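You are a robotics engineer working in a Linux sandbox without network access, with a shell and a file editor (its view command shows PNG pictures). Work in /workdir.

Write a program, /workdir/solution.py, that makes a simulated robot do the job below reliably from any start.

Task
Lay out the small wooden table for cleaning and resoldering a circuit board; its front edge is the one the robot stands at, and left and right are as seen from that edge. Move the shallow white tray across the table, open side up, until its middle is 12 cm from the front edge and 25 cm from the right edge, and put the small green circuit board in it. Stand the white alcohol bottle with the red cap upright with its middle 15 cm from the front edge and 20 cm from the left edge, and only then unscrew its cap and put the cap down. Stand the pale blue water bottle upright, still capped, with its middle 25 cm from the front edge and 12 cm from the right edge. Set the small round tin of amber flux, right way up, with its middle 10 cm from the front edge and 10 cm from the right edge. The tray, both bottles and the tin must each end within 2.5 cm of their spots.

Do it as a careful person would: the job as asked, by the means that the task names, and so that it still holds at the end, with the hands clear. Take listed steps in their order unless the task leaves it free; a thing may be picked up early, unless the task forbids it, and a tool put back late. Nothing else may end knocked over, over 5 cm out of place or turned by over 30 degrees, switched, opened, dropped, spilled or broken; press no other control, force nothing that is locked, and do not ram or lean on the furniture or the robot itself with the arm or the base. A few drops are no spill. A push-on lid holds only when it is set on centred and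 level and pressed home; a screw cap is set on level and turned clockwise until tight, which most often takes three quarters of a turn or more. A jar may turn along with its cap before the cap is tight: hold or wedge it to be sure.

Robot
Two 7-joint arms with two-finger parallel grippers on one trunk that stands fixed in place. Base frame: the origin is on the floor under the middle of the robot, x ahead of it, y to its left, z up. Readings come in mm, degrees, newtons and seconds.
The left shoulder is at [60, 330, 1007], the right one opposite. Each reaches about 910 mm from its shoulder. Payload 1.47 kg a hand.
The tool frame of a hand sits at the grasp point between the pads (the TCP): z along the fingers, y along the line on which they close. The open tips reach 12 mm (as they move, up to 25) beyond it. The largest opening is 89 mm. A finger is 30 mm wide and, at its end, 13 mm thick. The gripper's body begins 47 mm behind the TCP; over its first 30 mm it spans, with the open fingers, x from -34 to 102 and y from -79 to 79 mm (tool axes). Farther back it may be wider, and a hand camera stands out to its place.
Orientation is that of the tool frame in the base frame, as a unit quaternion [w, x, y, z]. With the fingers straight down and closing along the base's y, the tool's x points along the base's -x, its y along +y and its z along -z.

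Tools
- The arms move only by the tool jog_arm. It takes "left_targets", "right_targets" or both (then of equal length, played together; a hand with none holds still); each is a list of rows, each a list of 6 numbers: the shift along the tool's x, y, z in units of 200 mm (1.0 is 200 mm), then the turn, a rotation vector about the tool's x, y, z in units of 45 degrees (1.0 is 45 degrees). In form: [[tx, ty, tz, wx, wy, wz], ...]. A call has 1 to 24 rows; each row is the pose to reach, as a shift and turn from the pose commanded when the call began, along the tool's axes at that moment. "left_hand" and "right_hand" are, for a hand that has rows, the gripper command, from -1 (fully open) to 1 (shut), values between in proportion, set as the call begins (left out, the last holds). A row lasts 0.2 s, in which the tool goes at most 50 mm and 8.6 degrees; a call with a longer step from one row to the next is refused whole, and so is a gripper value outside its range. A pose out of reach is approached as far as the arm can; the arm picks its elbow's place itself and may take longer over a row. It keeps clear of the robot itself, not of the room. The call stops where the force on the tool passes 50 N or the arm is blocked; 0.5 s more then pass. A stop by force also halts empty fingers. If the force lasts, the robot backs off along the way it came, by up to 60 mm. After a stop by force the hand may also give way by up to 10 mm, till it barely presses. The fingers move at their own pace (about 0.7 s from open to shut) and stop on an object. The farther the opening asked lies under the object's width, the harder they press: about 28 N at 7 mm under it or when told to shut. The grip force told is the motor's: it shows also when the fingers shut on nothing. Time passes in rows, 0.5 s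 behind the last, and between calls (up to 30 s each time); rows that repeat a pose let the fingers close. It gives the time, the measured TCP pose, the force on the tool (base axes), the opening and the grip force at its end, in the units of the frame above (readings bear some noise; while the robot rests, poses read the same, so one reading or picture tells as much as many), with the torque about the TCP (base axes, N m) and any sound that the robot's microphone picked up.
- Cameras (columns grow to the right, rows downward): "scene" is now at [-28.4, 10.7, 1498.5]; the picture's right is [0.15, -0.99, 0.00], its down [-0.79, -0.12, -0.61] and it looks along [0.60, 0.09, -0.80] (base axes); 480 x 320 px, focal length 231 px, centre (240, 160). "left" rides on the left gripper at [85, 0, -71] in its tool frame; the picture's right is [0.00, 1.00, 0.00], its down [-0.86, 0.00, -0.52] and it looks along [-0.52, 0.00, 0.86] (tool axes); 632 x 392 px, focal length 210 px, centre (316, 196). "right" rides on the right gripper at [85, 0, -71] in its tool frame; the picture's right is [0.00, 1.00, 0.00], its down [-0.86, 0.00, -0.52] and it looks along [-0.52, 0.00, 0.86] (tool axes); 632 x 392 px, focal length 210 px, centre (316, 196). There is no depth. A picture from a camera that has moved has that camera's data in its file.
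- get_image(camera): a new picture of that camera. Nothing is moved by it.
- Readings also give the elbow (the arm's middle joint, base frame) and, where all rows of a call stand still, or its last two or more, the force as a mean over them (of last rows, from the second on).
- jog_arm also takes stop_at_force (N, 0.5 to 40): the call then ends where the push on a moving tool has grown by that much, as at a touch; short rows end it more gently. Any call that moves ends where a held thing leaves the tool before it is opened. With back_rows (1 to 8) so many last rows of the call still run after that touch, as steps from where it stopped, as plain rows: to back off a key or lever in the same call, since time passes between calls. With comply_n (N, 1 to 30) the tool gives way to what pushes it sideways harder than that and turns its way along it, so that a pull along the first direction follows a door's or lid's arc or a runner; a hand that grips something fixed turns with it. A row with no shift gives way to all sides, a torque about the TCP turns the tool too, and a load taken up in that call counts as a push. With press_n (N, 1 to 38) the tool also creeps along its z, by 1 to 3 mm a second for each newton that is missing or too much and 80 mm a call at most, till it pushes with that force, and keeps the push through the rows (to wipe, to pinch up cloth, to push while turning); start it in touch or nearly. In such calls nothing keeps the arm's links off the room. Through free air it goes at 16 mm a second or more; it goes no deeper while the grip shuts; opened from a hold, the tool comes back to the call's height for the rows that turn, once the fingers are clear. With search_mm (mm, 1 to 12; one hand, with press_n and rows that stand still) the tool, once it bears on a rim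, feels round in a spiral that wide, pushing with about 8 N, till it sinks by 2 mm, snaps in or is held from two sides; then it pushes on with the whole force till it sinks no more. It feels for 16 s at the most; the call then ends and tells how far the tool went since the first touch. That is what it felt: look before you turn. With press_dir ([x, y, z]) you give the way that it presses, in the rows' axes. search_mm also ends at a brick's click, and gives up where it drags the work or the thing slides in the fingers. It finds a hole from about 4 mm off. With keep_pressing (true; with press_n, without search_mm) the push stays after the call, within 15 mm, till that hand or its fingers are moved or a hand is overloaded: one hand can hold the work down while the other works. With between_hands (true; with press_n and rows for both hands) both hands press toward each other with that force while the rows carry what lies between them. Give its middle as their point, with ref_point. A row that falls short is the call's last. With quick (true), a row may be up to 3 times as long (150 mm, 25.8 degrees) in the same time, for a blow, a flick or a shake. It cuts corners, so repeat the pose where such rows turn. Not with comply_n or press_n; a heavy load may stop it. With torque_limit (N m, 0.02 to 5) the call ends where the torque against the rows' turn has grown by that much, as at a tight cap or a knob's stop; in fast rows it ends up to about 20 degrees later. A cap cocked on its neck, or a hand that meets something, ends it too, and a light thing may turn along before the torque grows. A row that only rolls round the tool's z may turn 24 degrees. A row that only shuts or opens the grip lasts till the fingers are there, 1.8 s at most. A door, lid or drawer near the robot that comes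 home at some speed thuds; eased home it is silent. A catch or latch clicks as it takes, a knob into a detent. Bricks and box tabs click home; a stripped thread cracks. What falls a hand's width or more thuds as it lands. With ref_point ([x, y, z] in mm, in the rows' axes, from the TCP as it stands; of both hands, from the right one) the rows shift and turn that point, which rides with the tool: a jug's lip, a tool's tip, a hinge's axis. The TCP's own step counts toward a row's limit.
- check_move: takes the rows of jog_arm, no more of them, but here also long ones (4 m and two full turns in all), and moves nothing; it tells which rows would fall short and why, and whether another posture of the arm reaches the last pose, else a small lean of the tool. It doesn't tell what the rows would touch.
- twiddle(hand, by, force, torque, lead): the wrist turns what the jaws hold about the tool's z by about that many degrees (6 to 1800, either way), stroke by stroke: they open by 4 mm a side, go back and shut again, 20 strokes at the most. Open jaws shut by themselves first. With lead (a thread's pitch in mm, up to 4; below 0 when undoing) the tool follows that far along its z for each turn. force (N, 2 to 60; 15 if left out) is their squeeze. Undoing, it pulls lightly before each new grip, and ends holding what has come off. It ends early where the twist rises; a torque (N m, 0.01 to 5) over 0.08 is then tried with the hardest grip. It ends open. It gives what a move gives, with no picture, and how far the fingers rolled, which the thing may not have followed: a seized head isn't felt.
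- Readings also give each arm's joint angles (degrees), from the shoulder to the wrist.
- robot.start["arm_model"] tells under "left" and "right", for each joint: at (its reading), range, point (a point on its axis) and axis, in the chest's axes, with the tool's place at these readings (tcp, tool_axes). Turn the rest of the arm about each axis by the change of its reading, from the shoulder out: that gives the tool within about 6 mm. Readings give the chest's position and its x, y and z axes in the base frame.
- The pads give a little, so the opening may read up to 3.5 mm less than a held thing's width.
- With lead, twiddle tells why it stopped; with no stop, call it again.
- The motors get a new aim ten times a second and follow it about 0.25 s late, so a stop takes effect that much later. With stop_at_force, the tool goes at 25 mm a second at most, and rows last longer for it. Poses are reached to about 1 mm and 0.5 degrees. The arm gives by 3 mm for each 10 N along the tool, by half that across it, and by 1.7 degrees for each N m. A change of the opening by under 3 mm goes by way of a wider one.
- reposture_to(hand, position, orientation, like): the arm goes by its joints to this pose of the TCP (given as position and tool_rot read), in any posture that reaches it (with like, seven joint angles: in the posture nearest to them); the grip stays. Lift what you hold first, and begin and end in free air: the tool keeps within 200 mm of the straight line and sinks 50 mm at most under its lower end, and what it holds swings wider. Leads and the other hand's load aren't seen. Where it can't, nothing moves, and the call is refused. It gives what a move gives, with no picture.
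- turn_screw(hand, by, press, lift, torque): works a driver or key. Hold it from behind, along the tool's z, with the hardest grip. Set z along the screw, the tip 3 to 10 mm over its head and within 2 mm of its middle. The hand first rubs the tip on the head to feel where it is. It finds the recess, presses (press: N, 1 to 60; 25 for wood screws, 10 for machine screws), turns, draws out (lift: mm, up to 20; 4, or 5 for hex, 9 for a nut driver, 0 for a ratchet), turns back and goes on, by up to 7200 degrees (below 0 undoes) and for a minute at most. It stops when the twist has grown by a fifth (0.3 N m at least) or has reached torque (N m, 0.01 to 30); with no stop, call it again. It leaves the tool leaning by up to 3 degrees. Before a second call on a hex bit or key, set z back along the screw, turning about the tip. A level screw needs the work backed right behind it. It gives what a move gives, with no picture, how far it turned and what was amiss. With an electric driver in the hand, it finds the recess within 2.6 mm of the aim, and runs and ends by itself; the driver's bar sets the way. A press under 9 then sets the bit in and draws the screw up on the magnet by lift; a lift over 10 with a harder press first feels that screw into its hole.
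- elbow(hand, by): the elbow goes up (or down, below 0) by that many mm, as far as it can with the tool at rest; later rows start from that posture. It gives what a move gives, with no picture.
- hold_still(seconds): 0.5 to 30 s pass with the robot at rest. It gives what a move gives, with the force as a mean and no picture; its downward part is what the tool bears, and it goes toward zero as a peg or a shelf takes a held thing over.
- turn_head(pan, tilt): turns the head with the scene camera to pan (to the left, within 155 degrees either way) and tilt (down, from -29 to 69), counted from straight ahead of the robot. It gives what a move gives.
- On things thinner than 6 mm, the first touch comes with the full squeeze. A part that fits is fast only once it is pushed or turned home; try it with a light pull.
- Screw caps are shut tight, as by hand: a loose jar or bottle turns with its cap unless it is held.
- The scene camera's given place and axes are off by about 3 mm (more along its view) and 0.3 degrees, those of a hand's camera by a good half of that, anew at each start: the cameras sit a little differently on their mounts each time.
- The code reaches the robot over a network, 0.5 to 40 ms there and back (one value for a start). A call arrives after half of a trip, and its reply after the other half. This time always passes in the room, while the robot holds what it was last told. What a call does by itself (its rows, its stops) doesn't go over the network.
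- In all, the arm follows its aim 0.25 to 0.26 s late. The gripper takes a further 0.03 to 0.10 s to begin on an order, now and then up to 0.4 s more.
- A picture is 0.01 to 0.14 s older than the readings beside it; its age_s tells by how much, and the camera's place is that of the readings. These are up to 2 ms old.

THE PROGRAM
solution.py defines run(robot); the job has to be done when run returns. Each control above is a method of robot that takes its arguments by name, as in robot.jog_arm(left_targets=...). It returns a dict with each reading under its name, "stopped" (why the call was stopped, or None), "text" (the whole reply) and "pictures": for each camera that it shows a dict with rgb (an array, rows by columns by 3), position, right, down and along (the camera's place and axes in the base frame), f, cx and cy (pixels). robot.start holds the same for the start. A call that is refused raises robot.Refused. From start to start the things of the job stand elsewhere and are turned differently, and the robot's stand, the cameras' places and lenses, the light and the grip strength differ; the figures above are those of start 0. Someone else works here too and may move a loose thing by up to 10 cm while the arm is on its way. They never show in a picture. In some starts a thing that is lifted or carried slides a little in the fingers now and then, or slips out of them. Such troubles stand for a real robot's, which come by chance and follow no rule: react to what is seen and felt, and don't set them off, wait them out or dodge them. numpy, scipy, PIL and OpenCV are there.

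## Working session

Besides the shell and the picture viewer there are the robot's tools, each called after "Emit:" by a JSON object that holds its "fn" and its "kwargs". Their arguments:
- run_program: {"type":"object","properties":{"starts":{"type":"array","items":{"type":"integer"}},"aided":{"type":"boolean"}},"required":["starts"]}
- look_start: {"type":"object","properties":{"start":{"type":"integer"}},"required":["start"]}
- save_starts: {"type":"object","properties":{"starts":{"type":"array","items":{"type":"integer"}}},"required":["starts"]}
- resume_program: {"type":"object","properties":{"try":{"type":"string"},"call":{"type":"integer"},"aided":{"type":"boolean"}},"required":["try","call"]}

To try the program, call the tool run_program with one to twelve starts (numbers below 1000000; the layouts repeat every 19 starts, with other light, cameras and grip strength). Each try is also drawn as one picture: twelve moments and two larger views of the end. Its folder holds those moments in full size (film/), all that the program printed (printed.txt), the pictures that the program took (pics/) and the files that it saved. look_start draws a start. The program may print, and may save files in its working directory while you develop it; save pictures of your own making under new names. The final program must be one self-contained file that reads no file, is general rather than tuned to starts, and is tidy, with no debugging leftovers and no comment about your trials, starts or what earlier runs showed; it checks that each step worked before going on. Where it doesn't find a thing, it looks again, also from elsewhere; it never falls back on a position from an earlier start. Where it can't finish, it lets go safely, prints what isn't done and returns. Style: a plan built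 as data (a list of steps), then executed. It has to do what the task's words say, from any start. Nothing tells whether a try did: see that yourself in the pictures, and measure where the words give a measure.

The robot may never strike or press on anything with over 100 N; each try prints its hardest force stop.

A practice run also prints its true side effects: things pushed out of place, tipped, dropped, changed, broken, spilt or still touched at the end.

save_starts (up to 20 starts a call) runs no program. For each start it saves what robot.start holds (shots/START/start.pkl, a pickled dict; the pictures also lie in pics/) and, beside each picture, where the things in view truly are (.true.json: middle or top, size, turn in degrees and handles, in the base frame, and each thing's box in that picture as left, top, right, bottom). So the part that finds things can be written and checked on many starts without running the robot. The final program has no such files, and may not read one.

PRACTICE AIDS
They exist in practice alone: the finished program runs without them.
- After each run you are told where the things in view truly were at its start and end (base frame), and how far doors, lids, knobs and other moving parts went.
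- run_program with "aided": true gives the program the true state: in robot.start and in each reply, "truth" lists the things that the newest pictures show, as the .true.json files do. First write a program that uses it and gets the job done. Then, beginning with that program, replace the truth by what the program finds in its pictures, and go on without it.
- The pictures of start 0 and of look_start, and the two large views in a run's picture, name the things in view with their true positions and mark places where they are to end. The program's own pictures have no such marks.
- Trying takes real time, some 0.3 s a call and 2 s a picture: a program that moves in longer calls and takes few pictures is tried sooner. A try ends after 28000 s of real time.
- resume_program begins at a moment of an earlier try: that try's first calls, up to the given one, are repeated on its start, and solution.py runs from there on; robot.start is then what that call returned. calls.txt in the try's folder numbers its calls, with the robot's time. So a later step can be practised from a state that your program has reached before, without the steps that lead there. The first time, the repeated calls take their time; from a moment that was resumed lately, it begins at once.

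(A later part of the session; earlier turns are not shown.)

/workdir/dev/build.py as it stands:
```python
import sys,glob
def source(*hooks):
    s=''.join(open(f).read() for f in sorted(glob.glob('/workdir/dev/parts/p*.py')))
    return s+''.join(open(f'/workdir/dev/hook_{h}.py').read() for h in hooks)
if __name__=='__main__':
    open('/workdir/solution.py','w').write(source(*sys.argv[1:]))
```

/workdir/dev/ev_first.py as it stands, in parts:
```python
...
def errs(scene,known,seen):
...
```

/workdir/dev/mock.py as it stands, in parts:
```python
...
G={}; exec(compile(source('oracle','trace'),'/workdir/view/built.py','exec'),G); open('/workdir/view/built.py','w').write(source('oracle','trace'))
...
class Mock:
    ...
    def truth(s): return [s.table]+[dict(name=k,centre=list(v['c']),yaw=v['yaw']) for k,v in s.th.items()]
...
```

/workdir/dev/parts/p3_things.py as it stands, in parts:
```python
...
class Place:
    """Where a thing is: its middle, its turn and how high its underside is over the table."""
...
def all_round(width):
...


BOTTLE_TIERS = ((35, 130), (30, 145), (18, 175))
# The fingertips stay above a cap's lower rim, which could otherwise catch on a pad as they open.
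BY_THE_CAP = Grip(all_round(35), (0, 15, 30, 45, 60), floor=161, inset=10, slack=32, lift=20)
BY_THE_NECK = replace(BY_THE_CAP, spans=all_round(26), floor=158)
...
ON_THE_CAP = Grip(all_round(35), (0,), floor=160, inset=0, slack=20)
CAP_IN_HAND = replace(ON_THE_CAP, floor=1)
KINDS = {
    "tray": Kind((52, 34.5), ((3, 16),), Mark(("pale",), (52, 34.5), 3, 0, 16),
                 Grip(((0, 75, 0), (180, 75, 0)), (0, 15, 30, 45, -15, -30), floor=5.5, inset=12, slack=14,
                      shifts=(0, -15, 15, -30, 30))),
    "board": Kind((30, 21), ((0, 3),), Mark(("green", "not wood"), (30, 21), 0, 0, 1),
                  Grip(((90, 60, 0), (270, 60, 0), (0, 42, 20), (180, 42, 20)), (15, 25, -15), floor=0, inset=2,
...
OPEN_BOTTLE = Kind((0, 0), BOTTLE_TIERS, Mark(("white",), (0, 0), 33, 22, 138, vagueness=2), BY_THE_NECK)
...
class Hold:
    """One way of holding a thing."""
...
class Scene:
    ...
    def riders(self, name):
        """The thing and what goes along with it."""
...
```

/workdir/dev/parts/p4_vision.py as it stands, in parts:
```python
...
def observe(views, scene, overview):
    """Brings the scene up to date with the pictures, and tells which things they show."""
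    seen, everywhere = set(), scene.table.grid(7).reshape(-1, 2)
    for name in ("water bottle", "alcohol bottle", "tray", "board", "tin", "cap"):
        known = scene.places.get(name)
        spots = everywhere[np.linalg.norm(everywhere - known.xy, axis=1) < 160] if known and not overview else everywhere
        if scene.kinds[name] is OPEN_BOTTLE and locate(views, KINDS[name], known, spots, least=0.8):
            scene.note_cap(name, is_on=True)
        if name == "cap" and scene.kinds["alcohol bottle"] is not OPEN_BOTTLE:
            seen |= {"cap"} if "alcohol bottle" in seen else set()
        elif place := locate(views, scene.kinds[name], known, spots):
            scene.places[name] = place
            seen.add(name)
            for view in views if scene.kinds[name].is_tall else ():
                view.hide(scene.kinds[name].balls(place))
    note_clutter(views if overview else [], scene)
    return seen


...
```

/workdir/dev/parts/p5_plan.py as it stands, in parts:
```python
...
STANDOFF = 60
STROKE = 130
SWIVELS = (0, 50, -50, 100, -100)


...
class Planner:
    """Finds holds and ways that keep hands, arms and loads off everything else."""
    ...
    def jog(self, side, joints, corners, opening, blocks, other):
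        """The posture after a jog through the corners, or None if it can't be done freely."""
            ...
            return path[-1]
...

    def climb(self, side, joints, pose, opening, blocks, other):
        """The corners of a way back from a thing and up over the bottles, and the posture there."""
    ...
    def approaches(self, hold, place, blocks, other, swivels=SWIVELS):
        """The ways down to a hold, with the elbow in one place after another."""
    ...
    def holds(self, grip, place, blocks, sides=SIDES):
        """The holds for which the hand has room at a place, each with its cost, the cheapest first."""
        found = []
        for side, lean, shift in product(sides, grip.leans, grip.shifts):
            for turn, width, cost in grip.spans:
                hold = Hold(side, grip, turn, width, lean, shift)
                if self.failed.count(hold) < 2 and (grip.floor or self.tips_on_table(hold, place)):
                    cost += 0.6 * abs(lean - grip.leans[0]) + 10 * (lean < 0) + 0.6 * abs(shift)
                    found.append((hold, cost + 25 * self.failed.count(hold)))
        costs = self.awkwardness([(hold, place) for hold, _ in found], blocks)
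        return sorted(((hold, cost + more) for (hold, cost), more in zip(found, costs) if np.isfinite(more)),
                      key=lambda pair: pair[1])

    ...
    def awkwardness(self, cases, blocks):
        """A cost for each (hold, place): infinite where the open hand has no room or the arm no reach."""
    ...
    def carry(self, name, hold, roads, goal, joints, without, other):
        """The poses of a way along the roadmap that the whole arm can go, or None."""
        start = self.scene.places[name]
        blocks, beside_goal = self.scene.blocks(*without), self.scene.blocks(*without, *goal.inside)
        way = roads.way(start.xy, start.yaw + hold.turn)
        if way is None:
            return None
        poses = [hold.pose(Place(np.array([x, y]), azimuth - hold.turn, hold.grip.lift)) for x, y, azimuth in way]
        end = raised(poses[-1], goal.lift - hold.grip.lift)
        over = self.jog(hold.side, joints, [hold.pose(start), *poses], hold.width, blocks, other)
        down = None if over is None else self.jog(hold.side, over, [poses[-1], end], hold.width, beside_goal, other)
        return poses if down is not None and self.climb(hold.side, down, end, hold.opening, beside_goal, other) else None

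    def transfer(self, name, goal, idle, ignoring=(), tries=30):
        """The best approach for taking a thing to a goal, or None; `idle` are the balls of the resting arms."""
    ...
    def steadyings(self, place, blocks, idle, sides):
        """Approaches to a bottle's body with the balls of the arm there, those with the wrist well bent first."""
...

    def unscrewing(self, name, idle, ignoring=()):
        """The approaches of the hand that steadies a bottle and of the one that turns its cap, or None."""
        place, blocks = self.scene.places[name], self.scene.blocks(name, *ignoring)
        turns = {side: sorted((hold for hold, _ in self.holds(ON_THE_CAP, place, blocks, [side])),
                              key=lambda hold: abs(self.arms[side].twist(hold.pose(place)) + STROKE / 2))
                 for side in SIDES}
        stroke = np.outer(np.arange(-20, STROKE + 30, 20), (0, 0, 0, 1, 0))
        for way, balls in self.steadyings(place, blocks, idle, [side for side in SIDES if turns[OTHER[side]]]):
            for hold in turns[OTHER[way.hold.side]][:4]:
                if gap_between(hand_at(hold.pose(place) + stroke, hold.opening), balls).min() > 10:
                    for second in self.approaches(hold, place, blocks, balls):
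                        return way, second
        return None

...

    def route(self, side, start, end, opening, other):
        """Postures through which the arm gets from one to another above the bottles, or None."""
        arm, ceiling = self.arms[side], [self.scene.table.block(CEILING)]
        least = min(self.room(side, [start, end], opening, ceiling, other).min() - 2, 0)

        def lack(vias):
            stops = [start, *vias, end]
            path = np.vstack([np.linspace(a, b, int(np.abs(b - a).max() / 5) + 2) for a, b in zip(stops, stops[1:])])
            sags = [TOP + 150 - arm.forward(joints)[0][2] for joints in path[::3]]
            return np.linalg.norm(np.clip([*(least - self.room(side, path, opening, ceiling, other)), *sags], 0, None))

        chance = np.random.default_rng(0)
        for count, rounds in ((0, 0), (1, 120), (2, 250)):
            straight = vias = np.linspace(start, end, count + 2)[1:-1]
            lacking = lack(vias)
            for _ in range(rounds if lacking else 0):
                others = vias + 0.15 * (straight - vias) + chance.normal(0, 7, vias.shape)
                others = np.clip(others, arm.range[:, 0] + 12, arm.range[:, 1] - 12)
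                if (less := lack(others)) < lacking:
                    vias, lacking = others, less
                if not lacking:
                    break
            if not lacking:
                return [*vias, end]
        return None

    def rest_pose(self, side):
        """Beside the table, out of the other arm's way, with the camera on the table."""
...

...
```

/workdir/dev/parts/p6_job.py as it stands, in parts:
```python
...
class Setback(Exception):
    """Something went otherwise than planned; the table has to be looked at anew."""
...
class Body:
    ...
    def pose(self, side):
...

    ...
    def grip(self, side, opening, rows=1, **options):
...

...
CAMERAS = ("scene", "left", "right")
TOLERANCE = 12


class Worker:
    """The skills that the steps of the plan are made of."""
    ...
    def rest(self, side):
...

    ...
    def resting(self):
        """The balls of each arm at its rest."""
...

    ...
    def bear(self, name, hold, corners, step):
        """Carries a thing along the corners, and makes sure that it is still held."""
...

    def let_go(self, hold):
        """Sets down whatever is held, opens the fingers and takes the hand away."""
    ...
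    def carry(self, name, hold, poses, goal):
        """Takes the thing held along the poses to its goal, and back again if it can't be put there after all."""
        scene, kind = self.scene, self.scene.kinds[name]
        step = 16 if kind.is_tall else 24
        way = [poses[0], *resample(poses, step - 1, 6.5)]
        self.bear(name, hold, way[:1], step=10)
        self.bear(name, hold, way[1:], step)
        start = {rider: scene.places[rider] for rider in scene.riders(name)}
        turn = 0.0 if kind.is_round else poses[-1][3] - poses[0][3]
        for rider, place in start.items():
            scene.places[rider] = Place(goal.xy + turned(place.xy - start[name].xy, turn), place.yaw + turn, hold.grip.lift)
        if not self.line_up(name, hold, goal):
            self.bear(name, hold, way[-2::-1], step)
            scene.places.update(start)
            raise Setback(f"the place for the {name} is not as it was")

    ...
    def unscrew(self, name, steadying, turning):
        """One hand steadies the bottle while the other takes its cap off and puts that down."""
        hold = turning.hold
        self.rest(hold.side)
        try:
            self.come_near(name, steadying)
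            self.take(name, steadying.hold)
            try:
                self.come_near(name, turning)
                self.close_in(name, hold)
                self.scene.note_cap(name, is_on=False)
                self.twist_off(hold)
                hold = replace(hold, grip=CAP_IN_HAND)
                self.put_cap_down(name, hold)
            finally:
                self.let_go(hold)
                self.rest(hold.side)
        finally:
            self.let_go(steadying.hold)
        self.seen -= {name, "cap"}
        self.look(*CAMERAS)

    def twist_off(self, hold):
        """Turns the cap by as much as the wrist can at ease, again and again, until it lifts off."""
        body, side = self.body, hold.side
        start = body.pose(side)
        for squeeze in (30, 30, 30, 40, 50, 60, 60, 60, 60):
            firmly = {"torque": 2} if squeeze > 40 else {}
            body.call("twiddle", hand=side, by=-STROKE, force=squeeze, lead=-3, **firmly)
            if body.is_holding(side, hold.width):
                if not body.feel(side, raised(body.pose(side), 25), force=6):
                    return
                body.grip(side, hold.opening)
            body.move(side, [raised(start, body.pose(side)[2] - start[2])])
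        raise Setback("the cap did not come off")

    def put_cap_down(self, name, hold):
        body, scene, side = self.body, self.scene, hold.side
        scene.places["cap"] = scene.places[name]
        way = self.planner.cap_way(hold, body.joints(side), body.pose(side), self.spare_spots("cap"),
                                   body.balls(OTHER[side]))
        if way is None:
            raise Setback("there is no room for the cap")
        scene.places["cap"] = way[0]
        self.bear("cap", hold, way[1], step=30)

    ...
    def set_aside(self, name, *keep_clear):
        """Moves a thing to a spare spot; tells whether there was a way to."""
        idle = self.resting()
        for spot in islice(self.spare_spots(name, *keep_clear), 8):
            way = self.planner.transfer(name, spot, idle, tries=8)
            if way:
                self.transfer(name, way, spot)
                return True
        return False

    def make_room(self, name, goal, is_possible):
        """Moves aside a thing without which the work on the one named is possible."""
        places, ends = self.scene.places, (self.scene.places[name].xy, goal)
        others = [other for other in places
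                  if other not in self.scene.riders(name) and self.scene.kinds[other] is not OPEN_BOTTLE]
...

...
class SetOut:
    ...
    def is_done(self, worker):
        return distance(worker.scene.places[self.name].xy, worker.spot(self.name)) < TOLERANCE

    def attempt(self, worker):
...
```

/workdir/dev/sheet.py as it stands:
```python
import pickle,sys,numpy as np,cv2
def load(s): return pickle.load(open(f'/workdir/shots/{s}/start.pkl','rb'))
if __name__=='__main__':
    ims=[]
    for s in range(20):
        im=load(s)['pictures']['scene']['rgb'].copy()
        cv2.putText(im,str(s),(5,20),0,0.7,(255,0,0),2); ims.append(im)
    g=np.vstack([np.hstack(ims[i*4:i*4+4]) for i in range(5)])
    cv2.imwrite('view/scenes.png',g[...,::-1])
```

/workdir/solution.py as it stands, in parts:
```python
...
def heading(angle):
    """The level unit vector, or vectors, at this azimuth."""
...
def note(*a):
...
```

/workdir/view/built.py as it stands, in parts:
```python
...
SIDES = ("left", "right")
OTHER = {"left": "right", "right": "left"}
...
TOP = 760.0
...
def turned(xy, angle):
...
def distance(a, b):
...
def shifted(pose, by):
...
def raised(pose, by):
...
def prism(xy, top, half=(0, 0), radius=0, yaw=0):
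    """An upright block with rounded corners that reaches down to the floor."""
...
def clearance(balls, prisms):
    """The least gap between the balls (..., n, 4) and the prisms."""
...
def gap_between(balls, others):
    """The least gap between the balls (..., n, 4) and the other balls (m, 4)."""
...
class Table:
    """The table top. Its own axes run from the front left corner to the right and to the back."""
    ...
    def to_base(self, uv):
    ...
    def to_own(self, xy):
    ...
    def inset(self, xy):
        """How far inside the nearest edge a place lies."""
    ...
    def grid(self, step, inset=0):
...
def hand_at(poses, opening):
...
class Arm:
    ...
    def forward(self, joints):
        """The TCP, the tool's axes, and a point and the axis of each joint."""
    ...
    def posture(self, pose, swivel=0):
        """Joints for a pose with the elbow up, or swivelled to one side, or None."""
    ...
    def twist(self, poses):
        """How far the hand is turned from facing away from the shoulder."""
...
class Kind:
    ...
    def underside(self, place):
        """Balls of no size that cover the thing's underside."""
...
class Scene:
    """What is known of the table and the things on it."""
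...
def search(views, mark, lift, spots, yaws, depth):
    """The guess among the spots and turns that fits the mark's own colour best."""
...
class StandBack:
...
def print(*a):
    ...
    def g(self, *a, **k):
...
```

```bash
cd /workdir; cp -r dev/parts dev/parts_030; python3 - <<'E'
import re
p='dev/parts/p5_plan.py'; s=open(p).read()
a=s.index('    def unscrewing('); b=s.index('    def route(')
s=s[:a]+'''    def unscrewing(self, name, idle, spots, ignoring=()):
        """The approaches of the hand that steadies a bottle and of the one that takes its cap to a spot, or None."""
        place, blocks = self.scene.places[name], self.scene.blocks(name, *ignoring)
        turns = {side: sorted((hold for hold, _ in self.holds(ON_THE_CAP, place, blocks, [side])),
                              key=lambda hold: abs(self.arms[side].twist(hold.pose(place)) + STROKE / 2))
                 for side in SIDES}
        stroke = np.outer(np.arange(-20, STROKE + 30, 20), (0, 0, 0, 1, 0))
        for first, other in self.steadyings(place, blocks, idle, [side for side in SIDES if turns[OTHER[side]]]):
            for hold in turns[OTHER[first.hold.side]][:4]:
                on, off = hold.pose(place), shifted(hold.pose(place), [0, 0, CAP_LIFT + 5, STROKE])
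                if gap_between(hand_at(on + stroke, hold.opening), other).min() < 10:
                    continue
                for second in islice(self.approaches(hold, place, blocks, other), 2):
                    joints = self.jog(hold.side, second.posture, [second.hover, on, off], hold.opening, blocks, other)
                    if joints is not None and self.cap_way(hold.side, joints, off, spots, other, ignoring):
                        return first, second
        return None

    def cap_way(self, side, joints, pose, spots, other, ignoring=()):
        """One of the spots for the cap just lifted off its bottle and the corners of the way there, or None."""
        blocks, inward = self.scene.blocks("cap", *ignoring), -np.sign(self.arms[side].twist(pose))
        cases = [(Hold(side, CAP_IN_HAND, pose[3] + turn * inward, CAP_WIDTH, 0, 0), spot)
                 for spot, turn in product(spots, (0, 45, 90, -45, 135))]
        for (hold, spot), cost in zip(cases, self.awkwardness(cases, blocks)):
            end = hold.pose(spot)
            if np.isfinite(cost) and gap_between(hand_at(end, hold.opening), other) > 10:
                corners = [pose, raised(end, pose[2] - end[2]), raised(end, hold.grip.lift), end]
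                down = self.jog(side, joints, corners, hold.width, blocks, other)
                if down is not None and self.climb(side, down, end, hold.opening, blocks, other):
                    return spot, corners[1:3]
        return None

    def free_spots(self, name, near, keep_clear):
        """Spots with room for a thing and a hand, those near a place first and none close to another."""
        scene, reach = self.scene, self.scene.kinds[name].reach
        spots = scene.table.grid(20, reach + 45).reshape(-1, 2)
        balls = np.pad(spots, ((0, 0), (0, 2)))[:, None] + (0, 0, TOP, reach)
        room = clearance(balls, scene.blocks(*scene.riders(name)) + keep_clear)
        costs = np.linalg.norm(spots - near, axis=1) + 5 * np.clip(65 - room, 0, None)
        chosen = []
        for spot in spots[room > 20][np.argsort(costs[room > 20])]:
            if all(distance(spot, other.xy) > 55 for other in chosen):
                chosen.append(Place(spot))
        return chosen

'''+s[b:]
s=s.replace('STROKE = 130\n','STROKE = 130\nCAP_LIFT = 30\n')
s=s.replace('''        return poses if down is not None and self.climb(hold.side, down, end, hold.opening, beside_goal, other) else None
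''','''        if down is not None and self.climb(hold.side, down, end, hold.opening, beside_goal, other):
            return poses
        return None
''')
open(p,'w').write(s)

p='dev/parts/p3_things.py'; s=open(p).read()
s=s.replace('BOTTLE_TIERS = (','CAP_WIDTH = 35\nBOTTLE_TIERS = (').replace('all_round(35)','all_round(CAP_WIDTH)')
open(p,'w').write(s)

p='dev/parts/p6_job.py'; s=open(p).read()
s=s.replace('''                self.put_cap_down(name, hold)
''','''                self.put_cap_down(name, hold, steadying.hold)
''')
s=s.replace('for squeeze in (30, 30, 30, 40, 50, 60, 60, 60, 60):','for squeeze in (30, 30, 30, 40, 50, *[60] * 7):')
s=s.replace('raised(body.pose(side), 25), force=6','raised(body.pose(side), CAP_LIFT), force=6')
a=s.index('    def put_cap_down('); b=s.index('    def make_room(')
s=s[:a]+'''    def put_cap_down(self, name, hold, steadying):
        """Takes the cap to a spare spot; the steadying hand makes way first if it has to."""
        body, side, spots = self.body, hold.side, self.spare_spots("cap", self.scene.places[name].xy)
        for makes_way in (False, True):
            if makes_way:
                self.let_go(steadying)
                self.rest(steadying.side)
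            if way := self.planner.cap_way(side, body.joints(side), body.pose(side), spots, body.balls(OTHER[side])):
                self.scene.places["cap"] = way[0]
                self.bear("cap", hold, way[1], step=30)
                return
        self.planner.failed.append(steadying)
        raise Setback("there is no room for the cap")

    def spare_spots(self, name, near, *keep_clear):
        """Free spots for a thing that leave every other thing's goal free, and the places given."""
        goals = [prism(self.spot(other), 3000, radius=KINDS[other].reach) for other in self.goals if other != name]
        return self.planner.free_spots(name, near, goals + [prism(xy, 3000, radius=70) for xy in keep_clear])

    def set_aside(self, name, *keep_clear):
        """Moves a thing to a spare spot; tells whether there was a way to."""
        idle = self.resting()
        for spot in self.spare_spots(name, self.scene.places[name].xy, *keep_clear)[:8]:
            way = self.planner.transfer(name, spot, idle, tries=8)
            if way:
                self.transfer(name, way, spot)
                return True
        return False

'''+s[b:]
s=s.replace('''        idle = self.resting()
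        ways = self.planner.unscrewing(name, idle)
        if ways:
            self.unscrew(name, *ways)
        elif not self.make_room(name, self.scene.places[name].xy,
                                lambda gone: self.planner.unscrewing(name, idle, gone)):
''','''        idle, where = self.resting(), self.scene.places[name].xy
        spots = self.spare_spots("cap", where)
        ways = self.planner.unscrewing(name, idle, spots)
        if ways:
            self.unscrew(name, *ways)
        elif not self.make_room(name, where, lambda gone: self.planner.unscrewing(name, idle, spots, gone)):
''')
s=s.replace('''            scene.places[rider] = Place(goal.xy + turned(place.xy - start[name].xy, turn), place.yaw + turn, hold.grip.lift)
''','''            offset = turned(place.xy - start[name].xy, turn)
            scene.places[rider] = Place(goal.xy + offset, place.yaw + turn, hold.grip.lift)
''')
open(p,'w').write(s)
p='dev/parts/p4_vision.py'
E
cat dev/hook_oracle.py; awk 'length>120{print FILENAME": "FNR": "$0}' dev/parts/*.py; export OMP_NUM_THREADS=1 OPENBLAS_NUM_THREADS=1; (timeout 550 python3 dev/mock.py 0 1 2 3 4 5 6 7 8 > view/m1.txt 2>&1 &  timeout 550 python3 dev/mock.py 9 10 11 12 13 14 15 16 17 18 > view/m2.txt 2>&1; wait); grep -h "==\|UNSCREW\|not\|no \|Error\|MOCK" view/m1.txt view/m2.txt
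```

```text
# ======== development hooks: truth instead of vision (mock only)
NAMES = {"parts tray": "tray", "bare logic board": "board", "flux tin": "tin", "alcohol bottle": "alcohol bottle",
         "distilled water bottle": "water bottle"}
_R = []
def find_table(views):
    t = [t for t in _R[0].start["truth"] if t["name"] == "side table" and "centre" in t][0]
    return Table(np.array(t["centre"][:2]), t["yaw"])
def _first(self):
    _R[:] = [self.body.robot]; return []
def observe(views, scene, overview):
    seen = set()
    for t in _R[0].get_image(camera="scene")["truth"]:
        if "centre" not in t: continue
        name = NAMES.get(t["name"])
        if t["name"] == "lid" and t["centre"][2] < TOP + 40: name = "cap"
        if not name: continue
        old = scene.places.get(name)
        yaw = 0.0 if KINDS[name].is_round else t["yaw"] if old is None else old.yaw + wrap(t["yaw"] - old.yaw, 180)
        xy = np.array(t["centre"][:2], float) + _R[0].noise()
        scene.places[name] = Place(xy, yaw, old.lift if old else 0.0, doubt=2.0)
        seen.add(name)
    if scene.kinds["alcohol bottle"] is OPEN_BOTTLE and "lid" not in _R[0].th: scene.note_cap("alcohol bottle", True)
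    if scene.kinds["alcohol bottle"] is not OPEN_BOTTLE: seen.add("cap")
    T = scene.table
    scene.clutter = [prism(T.to_base((400, 490)), TOP + 40, (150, 25), 0, T.yaw)]
    return seen
Worker.first_views, Worker.views = _first, lambda self, *c: []
dev/parts/p4_vision.py: 203:         spots = everywhere[np.linalg.norm(everywhere - known.xy, axis=1) < 160] if known and not overview else everywhere
== start 0 sim 156 s, cpu 15 s, repostures 15
    UNSCREW alcohol bottle right turn90 w69 lean85 shift0 left turn255 w35 lean0 shift0 cpu 9.8
== start 1 sim 166 s, cpu 13 s, repostures 18
    UNSCREW alcohol bottle left turn15 w69 lean85 shift0 right turn330 w35 lean0 shift0 cpu 24.1
== start 2 sim 164 s, cpu 14 s, repostures 17
    UNSCREW alcohol bottle right turn90 w69 lean85 shift0 left turn255 w35 lean0 shift0 cpu 35.9
== start 3 sim 156 s, cpu 9 s, repostures 15
    UNSCREW alcohol bottle right turn90 w69 lean85 shift0 left turn270 w35 lean0 shift0 cpu 47.1
== start 4 sim 166 s, cpu 10 s, repostures 18
    UNSCREW alcohol bottle left turn15 w69 lean85 shift0 right turn330 w35 lean0 shift0 cpu 57.7
== start 5 sim 161 s, cpu 11 s, repostures 15
    UNSCREW alcohol bottle right turn90 w69 lean85 shift0 left turn255 w35 lean0 shift0 cpu 66.3
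== start 6 sim 158 s, cpu 11 s, repostures 17
    UNSCREW alcohol bottle right turn90 w69 lean85 shift0 left turn255 w35 lean0 shift0 cpu 78.5
== start 7 sim 168 s, cpu 12 s, repostures 17
    UNSCREW alcohol bottle left turn15 w69 lean85 shift0 right turn330 w35 lean0 shift0 cpu 89.9
== start 8 sim 155 s, cpu 10 s, repostures 16
    UNSCREW alcohol bottle right turn90 w69 lean85 shift0 left turn255 w35 lean0 shift0 cpu 99.9
== start 9 sim 167 s, cpu 14 s, repostures 18
    UNSCREW alcohol bottle right turn90 w69 lean85 shift0 left turn270 w35 lean0 shift0 cpu 7.6
== start 10 sim 163 s, cpu 14 s, repostures 17
    UNSCREW alcohol bottle right turn90 w69 lean85 shift0 left turn255 w35 lean0 shift0 cpu 23.6
== start 11 sim 157 s, cpu 11 s, repostures 16
    UNSCREW alcohol bottle right turn90 w69 lean85 shift0 left turn255 w35 lean0 shift0 cpu 35.4
== start 12 sim 163 s, cpu 14 s, repostures 15
    UNSCREW alcohol bottle right turn90 w69 lean85 shift0 left turn255 w35 lean0 shift0 cpu 48.3
== start 13 sim 163 s, cpu 11 s, repostures 17
    UNSCREW alcohol bottle right turn90 w69 lean85 shift0 left turn255 w35 lean0 shift0 cpu 62.1
== start 14 sim 156 s, cpu 7 s, repostures 15
    UNSCREW alcohol bottle right turn90 w69 lean85 shift0 left turn255 w35 lean0 shift0 cpu 69.2
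== start 15 sim 159 s, cpu 22 s, repostures 15
    UNSCREW alcohol bottle left turn240 w69 lean85 shift0 right turn300 w35 lean0 shift0 cpu 87.6
== start 16 sim 156 s, cpu 12 s, repostures 15
    UNSCREW alcohol bottle right turn90 w69 lean85 shift0 left turn255 w35 lean0 shift0 cpu 101.1
== start 17 sim 158 s, cpu 10 s, repostures 16
    UNSCREW alcohol bottle left turn15 w69 lean85 shift0 right turn330 w35 lean0 shift0 cpu 110.2
== start 18 sim 163 s, cpu 9 s, repostures 17
    UNSCREW alcohol bottle right turn90 w69 lean85 shift0 left turn270 w35 lean0 shift0 cpu 121.1
```

```bash
cd /workdir; cat > dev/fuzz.py <<'E'
import sys,traceback,collections; sys.path.insert(0,'/workdir/dev')
from mock import *
R={'parts tray':66,'bare logic board':37,'alcohol bottle':35,'distilled water bottle':35,'flux tin':25,'lid':18}
RANGE={'parts tray':(170,330,100,410),'bare logic board':(150,310,20,240),'alcohol bottle':(40,230,110,350),'distilled water bottle':(200,598,240,400),'flux tin':(35,190,25,300)}
Z={'parts tray':768,'bare logic board':761,'alcohol bottle':846,'distilled water bottle':846,'flux tin':767}
KN={'parts tray':'tray','bare logic board':'board','alcohol bottle':'alcohol bottle','distilled water bottle':'water bottle','flux tin':'tin','lid':'cap'}
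def gap(th,a,xy,yaw):
    k=G['KINDS'][KN[a]]; sole=k.underside(G['Place'](np.array(xy[:2]),yaw)); out=999
    for b,t in th.items():
        if b!=a:
            kb=G['KINDS'][KN[b]]
            out=min(out,G['clearance'](sole,[G['prism'](t['c'],3000,kb.half,kb.tiers[0][0],t['yaw'])]), np.hypot(*(t['c'][:2]-xy[:2]))-20)
    return out
def case(seed):
    rng=np.random.default_rng(seed); n=int(rng.integers(19)); T=truth(n)['side table']; table=G['Table'](np.array(T['centre'][:2]),T['yaw']); th={}
    if seed%2:
        th={k:dict(c=np.array(v['centre'],float),yaw=v['yaw']) for k,v in truth(n).items() if k in RANGE}
    else:
        for k,(a,b,c,d) in RANGE.items():
            for _ in range(1000):
                xy=table.to_base((rng.uniform(a,b),rng.uniform(c,d))); yaw=T['yaw'] if 'tray' in k else rng.uniform(-180,180)
                if gap(th,k,xy,yaw)>(35 if 'bottle' in k else 8): break
            th[k]=dict(c=np.array([*xy,Z[k]]),yaw=yaw)
    moved=[]; when=sorted(rng.uniform(3,140,2)); slipped=[]
    def mover(s,h):
        if when and s.t>when[0] and not any(s.held.values()):
            tips=[s.arms[x].forward(s.q[x])[0] for x in s.q]
            ks=[k for k in RANGE if min(np.linalg.norm(t-s.th[k]['c']) for t in tips)>160 and not (k=='alcohol bottle' and 'lid' in s.th)]
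            if np.hypot(*(s.th['parts tray']['c']-s.th['bare logic board']['c'])[:2])<30: ks=[k for k in ks if 'tray' not in k and 'board' not in k]
            if ks:
                k=ks[rng.integers(len(ks))]; t=s.th[k]
                for _ in range(50):
                    xy=t['c'][:2]+G['heading'](rng.uniform(0,360))[:2]*rng.uniform(40,100)
                    if gap(s.th,k,xy,t['yaw'])>15 and table.inset(xy)>R[k]+5 and table.to_own(xy)[1]<430:
                        t['c'][:2]=xy; when.pop(0); print('MOVED',k,table.to_own(xy).round()); break
    m=Mock(n,th,T,mover); m.sigma=1.2; m.rng=rng
    return n,m,table
GOAL={'parts tray':(390,120),'bare logic board':(390,120),'alcohol bottle':(200,150),'distilled water bottle':(520,250),'flux tin':(540,100)}
if __name__=='__main__':
    v='-v' in sys.argv; a=[int(x) for x in sys.argv[1:] if x!='-v']
    for seed in range(*a) if len(a)>1 else a:
        n,m,table=case(seed); st={k:table.to_own(t['c'][:2]).round().astype(int).tolist() for k,t in m.th.items()}
        out=io.StringIO(); t=time.time(); err=''
        try:
            with contextlib.redirect_stdout(sys.stdout if v else out): G['run'](m)
        except Exception: err=traceback.format_exc()
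        o=out.getvalue(); errs={KN[k]:round(np.linalg.norm(table.to_own(m.th[k]['c'][:2])-g)) for k,g in GOAL.items()}
        ok=max(errs.values())<20 and 'lid' in m.th and not err
        print('==',seed,'layout',n,'OK' if ok else 'FAIL %s %s'%(errs,st),'sim %.0f cpu %.0f'%(m.t,time.time()-t),'aside',o.count('SET_ASIDE'),flush=True)
        for l,c in collections.Counter(l for l in o.split('\n') if l[:1].islower() and 'laid out' not in l or 'MOCK' in l).items(): print('     ',c,l)
        if err: print(err)
E
export OMP_NUM_THREADS=1 OPENBLAS_NUM_THREADS=1; (timeout 570 python3 dev/fuzz.py 0 40 > view/f1.txt 2>&1 &  timeout 570 python3 dev/fuzz.py 40 80 > view/f2.txt 2>&1; wait); cat view/f1.txt view/f2.txt
```

```text
== 0 layout 16 OK sim 166 cpu 12 aside 0
== 1 layout 8 OK sim 166 cpu 11 aside 0
== 2 layout 15 OK sim 199 cpu 34 aside 1
      1 set the tray on its spot: there is no free way for the tray
== 3 layout 15 OK sim 160 cpu 22 aside 0
== 4 layout 13 OK sim 187 cpu 19 aside 1
== 5 layout 12 OK sim 165 cpu 14 aside 0
== 6 layout 8 OK sim 156 cpu 12 aside 0
== 7 layout 17 OK sim 160 cpu 11 aside 0
== 8 layout 13 OK sim 200 cpu 16 aside 0
      1 put the board in the tray: the place for the board is not as it was
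== 9 layout 8 OK sim 160 cpu 13 aside 0
== 10 layout 14 OK sim 185 cpu 21 aside 1
== 11 layout 2 OK sim 168 cpu 17 aside 0
== 12 layout 11 OK sim 164 cpu 13 aside 0
== 13 layout 17 FAIL {'tray': 1, 'board': 4, 'alcohol bottle': 1, 'water bottle': 182, 'tin': 1} {'parts tray': [319, 157], 'bare logic board': [294, 50], 'alcohol bottle': [133, 231], 'distilled water bottle': [519, 361], 'flux tin': [92, 106]} sim 148 cpu 19 aside 10
      10 set the water bottle on its spot: there is no way to move the water bottle
      1 not done: set the water bottle on its spot
== 14 layout 2 OK sim 162 cpu 11 aside 0
== 15 layout 17 OK sim 160 cpu 15 aside 0
== 16 layout 10 OK sim 164 cpu 17 aside 0
== 17 layout 14 OK sim 156 cpu 12 aside 0
== 18 layout 16 OK sim 165 cpu 18 aside 0
      1 set the tin on its spot: there is no room to take the tin
== 19 layout 11 FAIL {'tray': 1, 'board': 2, 'alcohol bottle': 1, 'water bottle': 152, 'tin': 2} {'parts tray': [310, 173], 'bare logic board': [287, 73], 'alcohol bottle': [217, 315], 'distilled water bottle': [551, 377], 'flux tin': [87, 88]} sim 146 cpu 20 aside 10
      10 set the water bottle on its spot: there is no way to move the water bottle
      1 not done: set the water bottle on its spot
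== 20 layout 16 OK sim 159 cpu 15 aside 0
== 21 layout 5 OK sim 165 cpu 13 aside 0
== 22 layout 14 OK sim 166 cpu 13 aside 0
== 23 layout 0 OK sim 159 cpu 13 aside 0
== 24 layout 7 OK sim 168 cpu 16 aside 0
== 25 layout 9 OK sim 171 cpu 18 aside 0
== 26 layout 16 OK sim 162 cpu 58 aside 0
== 27 layout 0 OK sim 166 cpu 10 aside 0
== 28 layout 12 OK sim 164 cpu 10 aside 0
== 29 layout 17 OK sim 166 cpu 15 aside 0
      1 put the board in the tray: there is no room to take the board
== 30 layout 2 OK sim 164 cpu 11 aside 0
== 31 layout 10 OK sim 163 cpu 10 aside 0
== 32 layout 16 OK sim 163 cpu 9 aside 0
== 33 layout 16 OK sim 158 cpu 16 aside 0
== 40 layout 10 OK sim 203 cpu 49 aside 1
      1 set the tray on its spot: there is no free way for the tray
      1 set the tray on its spot: there is no room to take the tray
== 41 layout 12 OK sim 169 cpu 13 aside 0
== 42 layout 1 OK sim 188 cpu 39 aside 1
== 43 layout 9 OK sim 192 cpu 17 aside 0
      1 set the tray on its spot: the tray is not where it was
      1 unscrew the cap of the alcohol bottle and put it down: there is no room to take the alcohol bottle
== 44 layout 12 OK sim 173 cpu 15 aside 0
      1 set the tin on its spot: there is no room to take the tin
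== 45 layout 17 FAIL {'tray': 2, 'board': 2, 'alcohol bottle': 2, 'water bottle': 147, 'tin': 2} {'parts tray': [319, 157], 'bare logic board': [294, 50], 'alcohol bottle': [133, 231], 'distilled water bottle': [519, 361], 'flux tin': [92, 106]} sim 148 cpu 15 aside 10
      10 set the water bottle on its spot: there is no way to move the water bottle
      1 not done: set the water bottle on its spot
== 46 layout 9 OK sim 172 cpu 12 aside 0
== 47 layout 1 OK sim 168 cpu 14 aside 0
== 48 layout 2 OK sim 169 cpu 12 aside 0
== 49 layout 0 OK sim 161 cpu 15 aside 0
== 50 layout 14 OK sim 173 cpu 13 aside 0
== 51 layout 7 OK sim 171 cpu 12 aside 1
== 52 layout 18 OK sim 165 cpu 12 aside 0
== 53 layout 14 OK sim 167 cpu 12 aside 0
== 54 layout 5 OK sim 173 cpu 16 aside 0
== 55 layout 18 OK sim 167 cpu 14 aside 0
== 56 layout 6 OK sim 180 cpu 75 aside 0
      1 set the tray on its spot: there is no free way for the tray
== 57 layout 1 OK sim 171 cpu 18 aside 0
      1 set the tin on its spot: there is no room to take the tin
== 58 layout 9 OK sim 212 cpu 25 aside 1
      1 unscrew the cap of the alcohol bottle and put it down: the alcohol bottle is not where it was
== 59 layout 14 OK sim 159 cpu 12 aside 0
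== 60 layout 3 OK sim 179 cpu 15 aside 0
== 61 layout 8 OK sim 169 cpu 14 aside 0
== 62 layout 8 OK sim 169 cpu 12 aside 0
== 63 layout 8 OK sim 183 cpu 13 aside 0
      1 set the tin on its spot: there is no free way for the tin
== 64 layout 9 OK sim 168 cpu 11 aside 0
== 65 layout 3 OK sim 160 cpu 12 aside 0
== 66 layout 17 OK sim 162 cpu 14 aside 0
== 67 layout 14 OK sim 159 cpu 12 aside 0
== 68 layout 9 OK sim 168 cpu 9 aside 0
== 69 layout 1 OK sim 164 cpu 12 aside 0
== 70 layout 12 OK sim 183 cpu 31 aside 0
```

```bash
cd /workdir; export OMP_NUM_THREADS=1 OPENBLAS_NUM_THREADS=1; for s in 13 19 45; do timeout 100 python3 dev/fuzz.py $s -v | grep "MOVED\|==" ; done; python3 - <<'E'
import sys; sys.path.insert(0,'/workdir/dev')
from mock import *
for n in range(19):
    T=truth(n); t=T['side table']; table=G['Table'](np.array(t['centre'][:2]),t['yaw'])
    print(n,t['centre'][:2],table.to_own(np.array(T['distilled water bottle']['centre'][:2])).round(), [ (k,table.to_own(np.array(v['centre'][:2])).round().tolist()) for k,v in T.items() if k not in W and k!='side table' and 'centre' in v][:5])
E
```

```text
MOVED distilled water bottle [569. 426.]
MOVED flux tin [ 45. 101.]
== 13 layout 17 FAIL {'tray': 1, 'board': 4, 'alcohol bottle': 1, 'water bottle': 182, 'tin': 1} {'parts tray': [319, 157], 'bare logic board': [294, 50], 'alcohol bottle': [133, 231], 'distilled water bottle': [519, 361], 'flux tin': [92, 106]} sim 148 cpu 30 aside 0
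MOVED distilled water bottle [532. 418.]
MOVED distilled water bottle [471. 393.]
== 19 layout 11 FAIL {'tray': 1, 'board': 2, 'alcohol bottle': 1, 'water bottle': 152, 'tin': 2} {'parts tray': [310, 173], 'bare logic board': [287, 73], 'alcohol bottle': [217, 315], 'distilled water bottle': [551, 377], 'flux tin': [87, 88]} sim 146 cpu 29 aside 0
MOVED distilled water bottle [555. 392.]
MOVED flux tin [92. 51.]
== 45 layout 17 FAIL {'tray': 2, 'board': 2, 'alcohol bottle': 2, 'water bottle': 147, 'tin': 2} {'parts tray': [319, 157], 'bare logic board': [294, 50], 'alcohol bottle': [133, 231], 'distilled water bottle': [519, 361], 'flux tin': [92, 106]} sim 148 cpu 20 aside 0
0 [658.0, 50.0] [491. 337.] []
1 [693.0, 14.0] [586. 257.] []
2 [658.0, 49.0] [210. 363.] []
3 [693.0, 85.0] [469. 248.] []
4 [693.0, 14.0] [561. 334.] []
5 [658.0, 50.0] [370. 358.] []
6 [658.0, 50.0] [519. 288.] []
7 [693.0, 14.0] [555. 259.] []
8 [658.0, 50.0] [536. 327.] []
9 [658.0, 120.0] [396. 390.] []
10 [658.0, 50.0] [437. 351.] []
11 [658.0, 50.0] [551. 377.] []
12 [658.0, 50.0] [227. 371.] []
13 [658.0, 50.0] [394. 296.] []
14 [658.0, 50.0] [431. 323.] []
15 [500.0, -430.0] [598. 373.] []
16 [658.0, 50.0] [396. 257.] []
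17 [693.0, 14.0] [519. 361.] []
18 [693.0, 85.0] [475. 342.] []
```

```bash
cd /workdir; grep -h "is not where it was" runs/*/printed.txt | sort | uniq -c; grep -l "is not where it was" runs/*/printed.txt
```

```text
(no output)
```

```bash
cd /workdir; cat > dev/jumps.py <<'E'
import re,glob,sys,numpy as np
for f in sorted(glob.glob(f'/workdir/runs/{sys.argv[1]}*/trace.txt')):
    last={}; cur=''; held=False
    for i,l in enumerate(open(f)):
        if l.startswith(('TRANSFER','UNSCREW')): cur=l.split()[1][:3]; held=False
        m=re.search(r' g(\d+\.\d) F',l)
        if m and float(m[1])>1.2: held=True
        if 'look#' in l:
            for n,u,v,d in re.findall(r'(\w{3}) \[(-?\d+), (-?\d+)\] d(\d+)',l):
                p=np.array([int(u),int(v)])
                if n in last and np.linalg.norm(p-last[n])>22 and not (held and (n==cur or n=='boa' and cur=='tra')):
                    print(f.split('/')[-2],i,n,last[n],'->',p,'d',d,'during',cur)
                last[n]=p
E
python3 dev/jumps.py 0; cat runs/*/printed.txt | sed 's/row [0-9]*/row N/' | cut -c1-110 | grep -v "^ \|^[A-Z]" | sort | uniq -c | sort -rn | head -30
```

```text
     48 the table is laid out
     11 left_gripper_width: 88.9
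      9 unscrew the cap of the alcohol bottle and put it down: there is no room to take the alcohol bottle
      9 head pan, tilt: [8.3, 52.7]
      9 chest axes: [[1.0, 0.0, 0.0], [0.0, 1.0, 0.0], [0.0, 0.0, 1.0]]
      8 chest position: [-0.0, -0.1, 1007.2]
      7 left_elbow: [108.2, 443.8, 1276.9]
      6 set the tin on its spot: the right arm was stopped in row N (right hand): the held thing left the tool; the co
      6 put the board in the tray: the right arm was stopped in row N (right hand): the held thing left the tool; the 
      6 left_tool_rot: [0.0, 0.0, 1.0, 0.0]
      6 left_joint angles: [92.2, -29.6, -54.1, 115.2, -23.7, 83.8, -135.3]
      6 left_grasp_force: 0.0
      6 0.1
      5 right_tool_rot: [0.001, 0.708, 0.706, -0.001]
      4 unscrew the cap of the alcohol bottle and put it down: there is no room for the cap
      4 right_elbow: [-33.0, -381.6, 1286.5]
      4 put the board in the tray: the fingers did not get the board
      4 left_position: [430.4, 170.0, 1063.7]
      4 left_grasp_force: 0.1
      3 right_position: [376.4, -268.7, 1073.2]
      3 right_joint angles: [23.9, -31.0, -9.5, 127.6, -5.1, 83.1, -73.6]
      3 right_gripper_width: 88.6
      3 right_gripper_width: 0.1
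      3 right_grasp_force: 0.0
      3 right joints allow a turn about the tool's z of: [330.0, -180.0]
      3 left_elbow: [-80.6, 389.5, 1263.2]
      3 4.5
      3 0.0
      2 taken
      2 set the water bottle on its spot: the right arm was stopped in row N (right hand): the held thing left the too
```

```bash
cd /workdir; cat > dev/t7.py <<'E'
import sys; sys.path.insert(0,'/workdir/dev')
from mock import *
globals().update({k:v for k,v in G.items() if not k.startswith('__') and k not in('print','run')})
from dataclasses import replace
for n in (17,11,9,3,15):
    m=Mock(n); T=m.table; table=Table(np.array(T['centre'][:2]),T['yaw']); sc=Scene(table)
    sc.clutter=[prism(table.to_base((400, 490)), TOP + 40, (150, 25), 0, table.yaw)]
    for k,uv in (('tray',(390,120)),('board',(390,120)),('alcohol bottle',(200,150)),('tin',(90,100)),('cap',(100,200))): sc.places[k]=Place(table.to_base(uv),table.yaw)
    P=Planner(m.arms,sc); idle={s:a.balls(a.posture(P.rest_pose(s)),88.9) for s,a in m.arms.items()}
    print('layout',n,T['centre'][:2])
    for v in (450,420,390,360):
        row=[]
        for u in (300,400,470,530,590):
            sc.places['water bottle']=Place(table.to_base((u,v)))
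            hs=P.holds(KINDS['water bottle'].grip,sc.places['water bottle'],sc.blocks('water bottle'))
            w=P.transfer('water bottle',Place(table.to_base((520,250))),idle)
            row.append('%3d %-12s'%(len(hs),'-' if w is None else '%s%d/%d'%(w.hold.side[0],w.hold.lean,w.hold.turn)))
        print(v,*row,flush=True)
E
OMP_NUM_THREADS=1 timeout 500 python3 dev/t7.py
```

```text
layout 17 [693.0, 14.0]
450  27 r60/30        10 l60/345        0 -              0 -              0 -           
420  37 r60/30        15 l60/345        0 -              0 -              0 -           
390  45 r45/30        23 r60/30         8 r60/15         0 -              0 -           
360  57 r45/30        29 r45/30        14 r60/15         4 r60/15         0 -           
layout 11 [658.0, 50.0]
450  40 l45/345       20 l45/345        6 l60/345        0 -              0 -           
420  49 l45/345       25 l45/345       12 l60/345        0 -              0 -           
390  58 r45/30        34 l45/345       19 l60/345        6 r60/15         0 -           
360  89 r45/30        41 r45/30        24 r60/30        12 r60/15         2 r60/15      
layout 9 [658.0, 120.0]
450  37 l45/0         20 l45/345        9 l60/345        0 -              0 -           
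420  48 l45/345       23 l45/345       12 l60/345        3 l60/345        0 -           
390  77 l45/345       30 l45/345       17 l45/345        4 l60/345        0 -           
360  84 l45/345       43 l45/345       27 l45/345       11 l60/345        0 -           
layout 3 [693.0, 85.0]
450  29 l45/345       12 l60/345        3 l60/345        0 -              0 -           
420  36 l45/345       15 l60/345        4 l60/345        0 -              0 -           
390  46 l45/345       21 l45/345        7 l60/345        0 -              0 -           
360  54 r60/30        28 l45/345       14 l60/345        0 -              0 -           
layout 15 [500.0, -430.0]
450  88 r0/330        78 r15/345       71 r15/345       40 r15/330       18 r30/315     
420  92 r0/345        85 r0/345        75 r0/330        66 r15/330       18 r30/315     
390  94 r0/345        88 r0/345        81 r0/330        72 r0/330        23 r30/315     
360  97 r0/345        93 r0/345        84 r0/330        76 r0/330        25 r30/315     
```

```bash
cd /workdir; export OMP_NUM_THREADS=1 OPENBLAS_NUM_THREADS=1; timeout 100 python3 dev/fuzz.py 19 -v | grep -v "^  " | head -50
```

```text
TRANSFER tray right turn0 w75 lean0 shift0 [390. 120.   0.  45.] cpu 2.8
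TRANSFER board right turn270 w60 lean15 shift0 [389.7 119.1   3.   -0. ] cpu 5.2
TRANSFER alcohol bottle left turn345 w35 lean0 shift0 [200. 150.   0.  45.] cpu 6.7
MOVED distilled water bottle [532. 418.]
UNSCREW alcohol bottle right turn90 w69 lean85 shift0 left turn255 w35 lean0 shift0 cpu 7.6
SET_ASIDE water bottle [907.1  -2.8] cpu 8.5
set the water bottle on its spot: there is no way to move the water bottle
SURVEY {'tray'} cpu 8.9
SET_ASIDE water bottle [904.2  -0.5] cpu 9.2
set the water bottle on its spot: there is no way to move the water bottle
SURVEY {'tray'} cpu 9.6
SET_ASIDE water bottle [904.7  -2.6] cpu 9.9
set the water bottle on its spot: there is no way to move the water bottle
SURVEY {'tray'} cpu 10.3
SET_ASIDE water bottle [904.8  -1.2] cpu 10.6
set the water bottle on its spot: there is no way to move the water bottle
SURVEY {'tray'} cpu 11.0
SET_ASIDE water bottle [906.5  -2.9] cpu 11.2
set the water bottle on its spot: there is no way to move the water bottle
SURVEY {'tray'} cpu 11.6
SET_ASIDE water bottle [906.7  -1.5] cpu 11.9
set the water bottle on its spot: there is no way to move the water bottle
SURVEY {'tray'} cpu 12.3
SET_ASIDE water bottle [907.7  -2.3] cpu 12.5
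set the water bottle on its spot: there is no way to move the water bottle
SURVEY {'tray'} cpu 12.8
SET_ASIDE water bottle [905.8   0.1] cpu 13.1
set the water bottle on its spot: there is no way to move the water bottle
SURVEY {'tray'} cpu 13.4
SET_ASIDE water bottle [907.4  -1.5] cpu 13.6
set the water bottle on its spot: there is no way to move the water bottle
SURVEY {'tray'} cpu 13.9
SET_ASIDE water bottle [905.5  -1.8] cpu 14.2
set the water bottle on its spot: there is no way to move the water bottle
SURVEY {'tray'} cpu 14.5
TRANSFER tin right turn30 w50 lean0 shift0 [540. 100.   0.  45.] cpu 16.0
MOVED distilled water bottle [471. 393.]
SURVEY dict_keys(['tray', 'board', 'tin', 'alcohol bottle', 'water bottle', 'cap']) cpu 16.8
not done: set the water bottle on its spot
== 19 layout 11 FAIL {'tray': 1, 'board': 2, 'alcohol bottle': 1, 'water bottle': 152, 'tin': 2} {'parts tray': [310, 173], 'bare logic board': [287, 73], 'alcohol bottle': [217, 315], 'distilled water bottle': [551, 377], 'flux tin': [87, 88]} sim 146 cpu 25 aside 0
```

```bash
cd /workdir; python3 - <<'E'
p='dev/parts/p3_things.py'; s=open(p).read()
s=s.replace('(0, 15, 30, 45, 60), floor=161','(0, 15, 30, 45, 60, 75, 85), floor=161')
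open(p,'w').write(s)
p='dev/parts/p5_plan.py'; s=open(p).read()
old='''                    cost += 0.6 * abs(lean - grip.leans[0]) + 10 * (lean < 0) + 0.6 * abs(shift)
'''
new='''                    off = abs(lean - grip.leans[0])
                    cost += 0.6 * (off + abs(shift)) + 10 * (lean < 0) + 20 * (off > 60)
'''
assert old in s; s=s.replace(old,new); open(p,'w').write(s)
p='dev/parts/p4_vision.py'; s=open(p).read()
old='''        known = scene.places.get(name)
        spots = everywhere[np.linalg.norm(everywhere - known.xy, axis=1) < 160] if known and not overview else everywhere
'''
new='''        known, spots = scene.places.get(name), everywhere
        if known and not overview:
            spots = spots[np.linalg.norm(spots - known.xy, axis=1) < 160]
'''
assert old in s; s=s.replace(old,new); open(p,'w').write(s)
E
OMP_NUM_THREADS=1 timeout 500 python3 dev/t7.py
```

```text
layout 17 [693.0, 14.0]
450  51 r60/30        24 l60/345        0 -              0 -              0 -           
420  61 r60/30        37 l60/345       11 r75/15         0 -              0 -           
390  71 r45/30        45 r60/30        27 r60/15         5 r75/15         0 -           
360  87 r45/30        57 r45/30        36 r60/15        14 r60/15         0 -           
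layout 11 [658.0, 50.0]
450  68 l45/345       41 l45/345       17 l60/345        0 -              0 -           
420  75 l45/345       49 l45/345       32 l60/345        0 -              0 -           
390  88 r45/30        60 l45/345       43 l60/345       24 r60/15         0 -           
360 119 r45/30        71 r45/30        52 r60/30        32 r60/15         8 r60/15      
layout 9 [658.0, 120.0]
450  54 l45/0         36 l45/345       23 l60/345        5 l75/330        0 -           
420  72 l45/345       42 l45/345       26 l60/345       13 l60/345        0 -           
390 105 l45/345       52 l45/345       41 l45/345       14 l60/345        0 -           
360 115 l45/345       71 l45/345       55 l45/345       33 l60/345        2 r75/15      
layout 3 [693.0, 85.0]
450  46 l45/345       26 l60/345       13 l60/345        0 -              0 -           
420  58 l45/345       28 l60/345       14 l60/345        0 -              0 -           
390  72 l45/345       41 l45/345       21 l60/345        0 -              0 -           
360  82 r60/30        55 l45/345       36 l60/345       11 r75/15         0 -           
layout 15 [500.0, -430.0]
450 115 r0/330       100 r15/345       91 r15/345       58 r15/330       30 r30/315     
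420 118 r0/345       106 r0/345        95 r0/330        84 r15/330       30 r30/315     
390 120 r0/345       108 r0/345       101 r0/330        90 r0/330        35 r30/315     
360 126 r0/345       115 r0/345       106 r0/330        96 r0/330        39 r30/315     
```

```bash
cd /workdir; python3 - <<'E'
p='dev/parts/p3_things.py'; s=open(p).read()
s=s.replace('(0, 15, 30, 45, 60, 75, 85), floor=161','(0, 15, 30, 45, 60, 75), floor=161')
open(p,'w').write(s)
p='dev/parts/p6_job.py'; s=open(p).read()
old='''        return distance(worker.scene.places[self.name].xy, worker.spot(self.name)) < TOLERANCE
'''
new='''        tolerance = TOLERANCE_WHEN_OPEN if worker.scene.kinds[self.name] is OPEN_BOTTLE else TOLERANCE
        return distance(worker.scene.places[self.name].xy, worker.spot(self.name)) < tolerance
'''
assert old in s; s=s.replace(old,new)
s=s.replace('TOLERANCE = 12\n','TOLERANCE = 12\nTOLERANCE_WHEN_OPEN = 18  # an open bottle is moved only if it has to be\n')
open(p,'w').write(s)
E
cat > dev/hook_force.py <<'E'


# ======== development hooks: force rare branches
KINDS["water bottle"] = replace(KINDS["water bottle"], grip=replace(BY_THE_CAP, leans=(75,)))
_F = {"way": 0, "fooled": set()}
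_pcd = Worker.put_cap_down
def _put(self, name, hold, steadying):
    real = self.planner.cap_way
    def once(*a, **k):
        self.planner.cap_way = real
        return None
    self.planner.cap_way = once
    _pcd(self, name, hold, steadying)
    self.goals["alcohol bottle"] = (170, 135)
Worker.put_cap_down = _put
_bring = Worker.bring
def _fooled(self, name, goal):
    rng = np.random.default_rng(int(abs(self.body.now["t"]) * 1000) + int(self.scene.table.middle[0] * 10))
    if name not in _F["fooled"] and rng.random() < 0.6:
        kind, place = self.scene.kinds[name], self.scene.places[name]
        for _ in range(100):
            moved = replace(place, xy=place.xy + heading(rng.uniform(0, 360))[:2] * rng.uniform(20, 100))
            if clearance(kind.underside(moved), self.scene.blocks(name)) > 12 and self.scene.table.inset(moved.xy) > kind.reach + 10 and self.scene.table.to_own(moved.xy).sum() < 850:
                note("FOOLED", name, self.scene.table.to_own(place.xy), self.scene.table.to_own(moved.xy))
                self.scene.places[name] = moved
                break
    _F["fooled"].add(name)
    return _bring(self, name, goal)
Worker.bring = _fooled
E
python3 dev/build.py trace force; python3 -c "import ast;ast.parse(open('solution.py').read())"
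```

```text
(no output)
```

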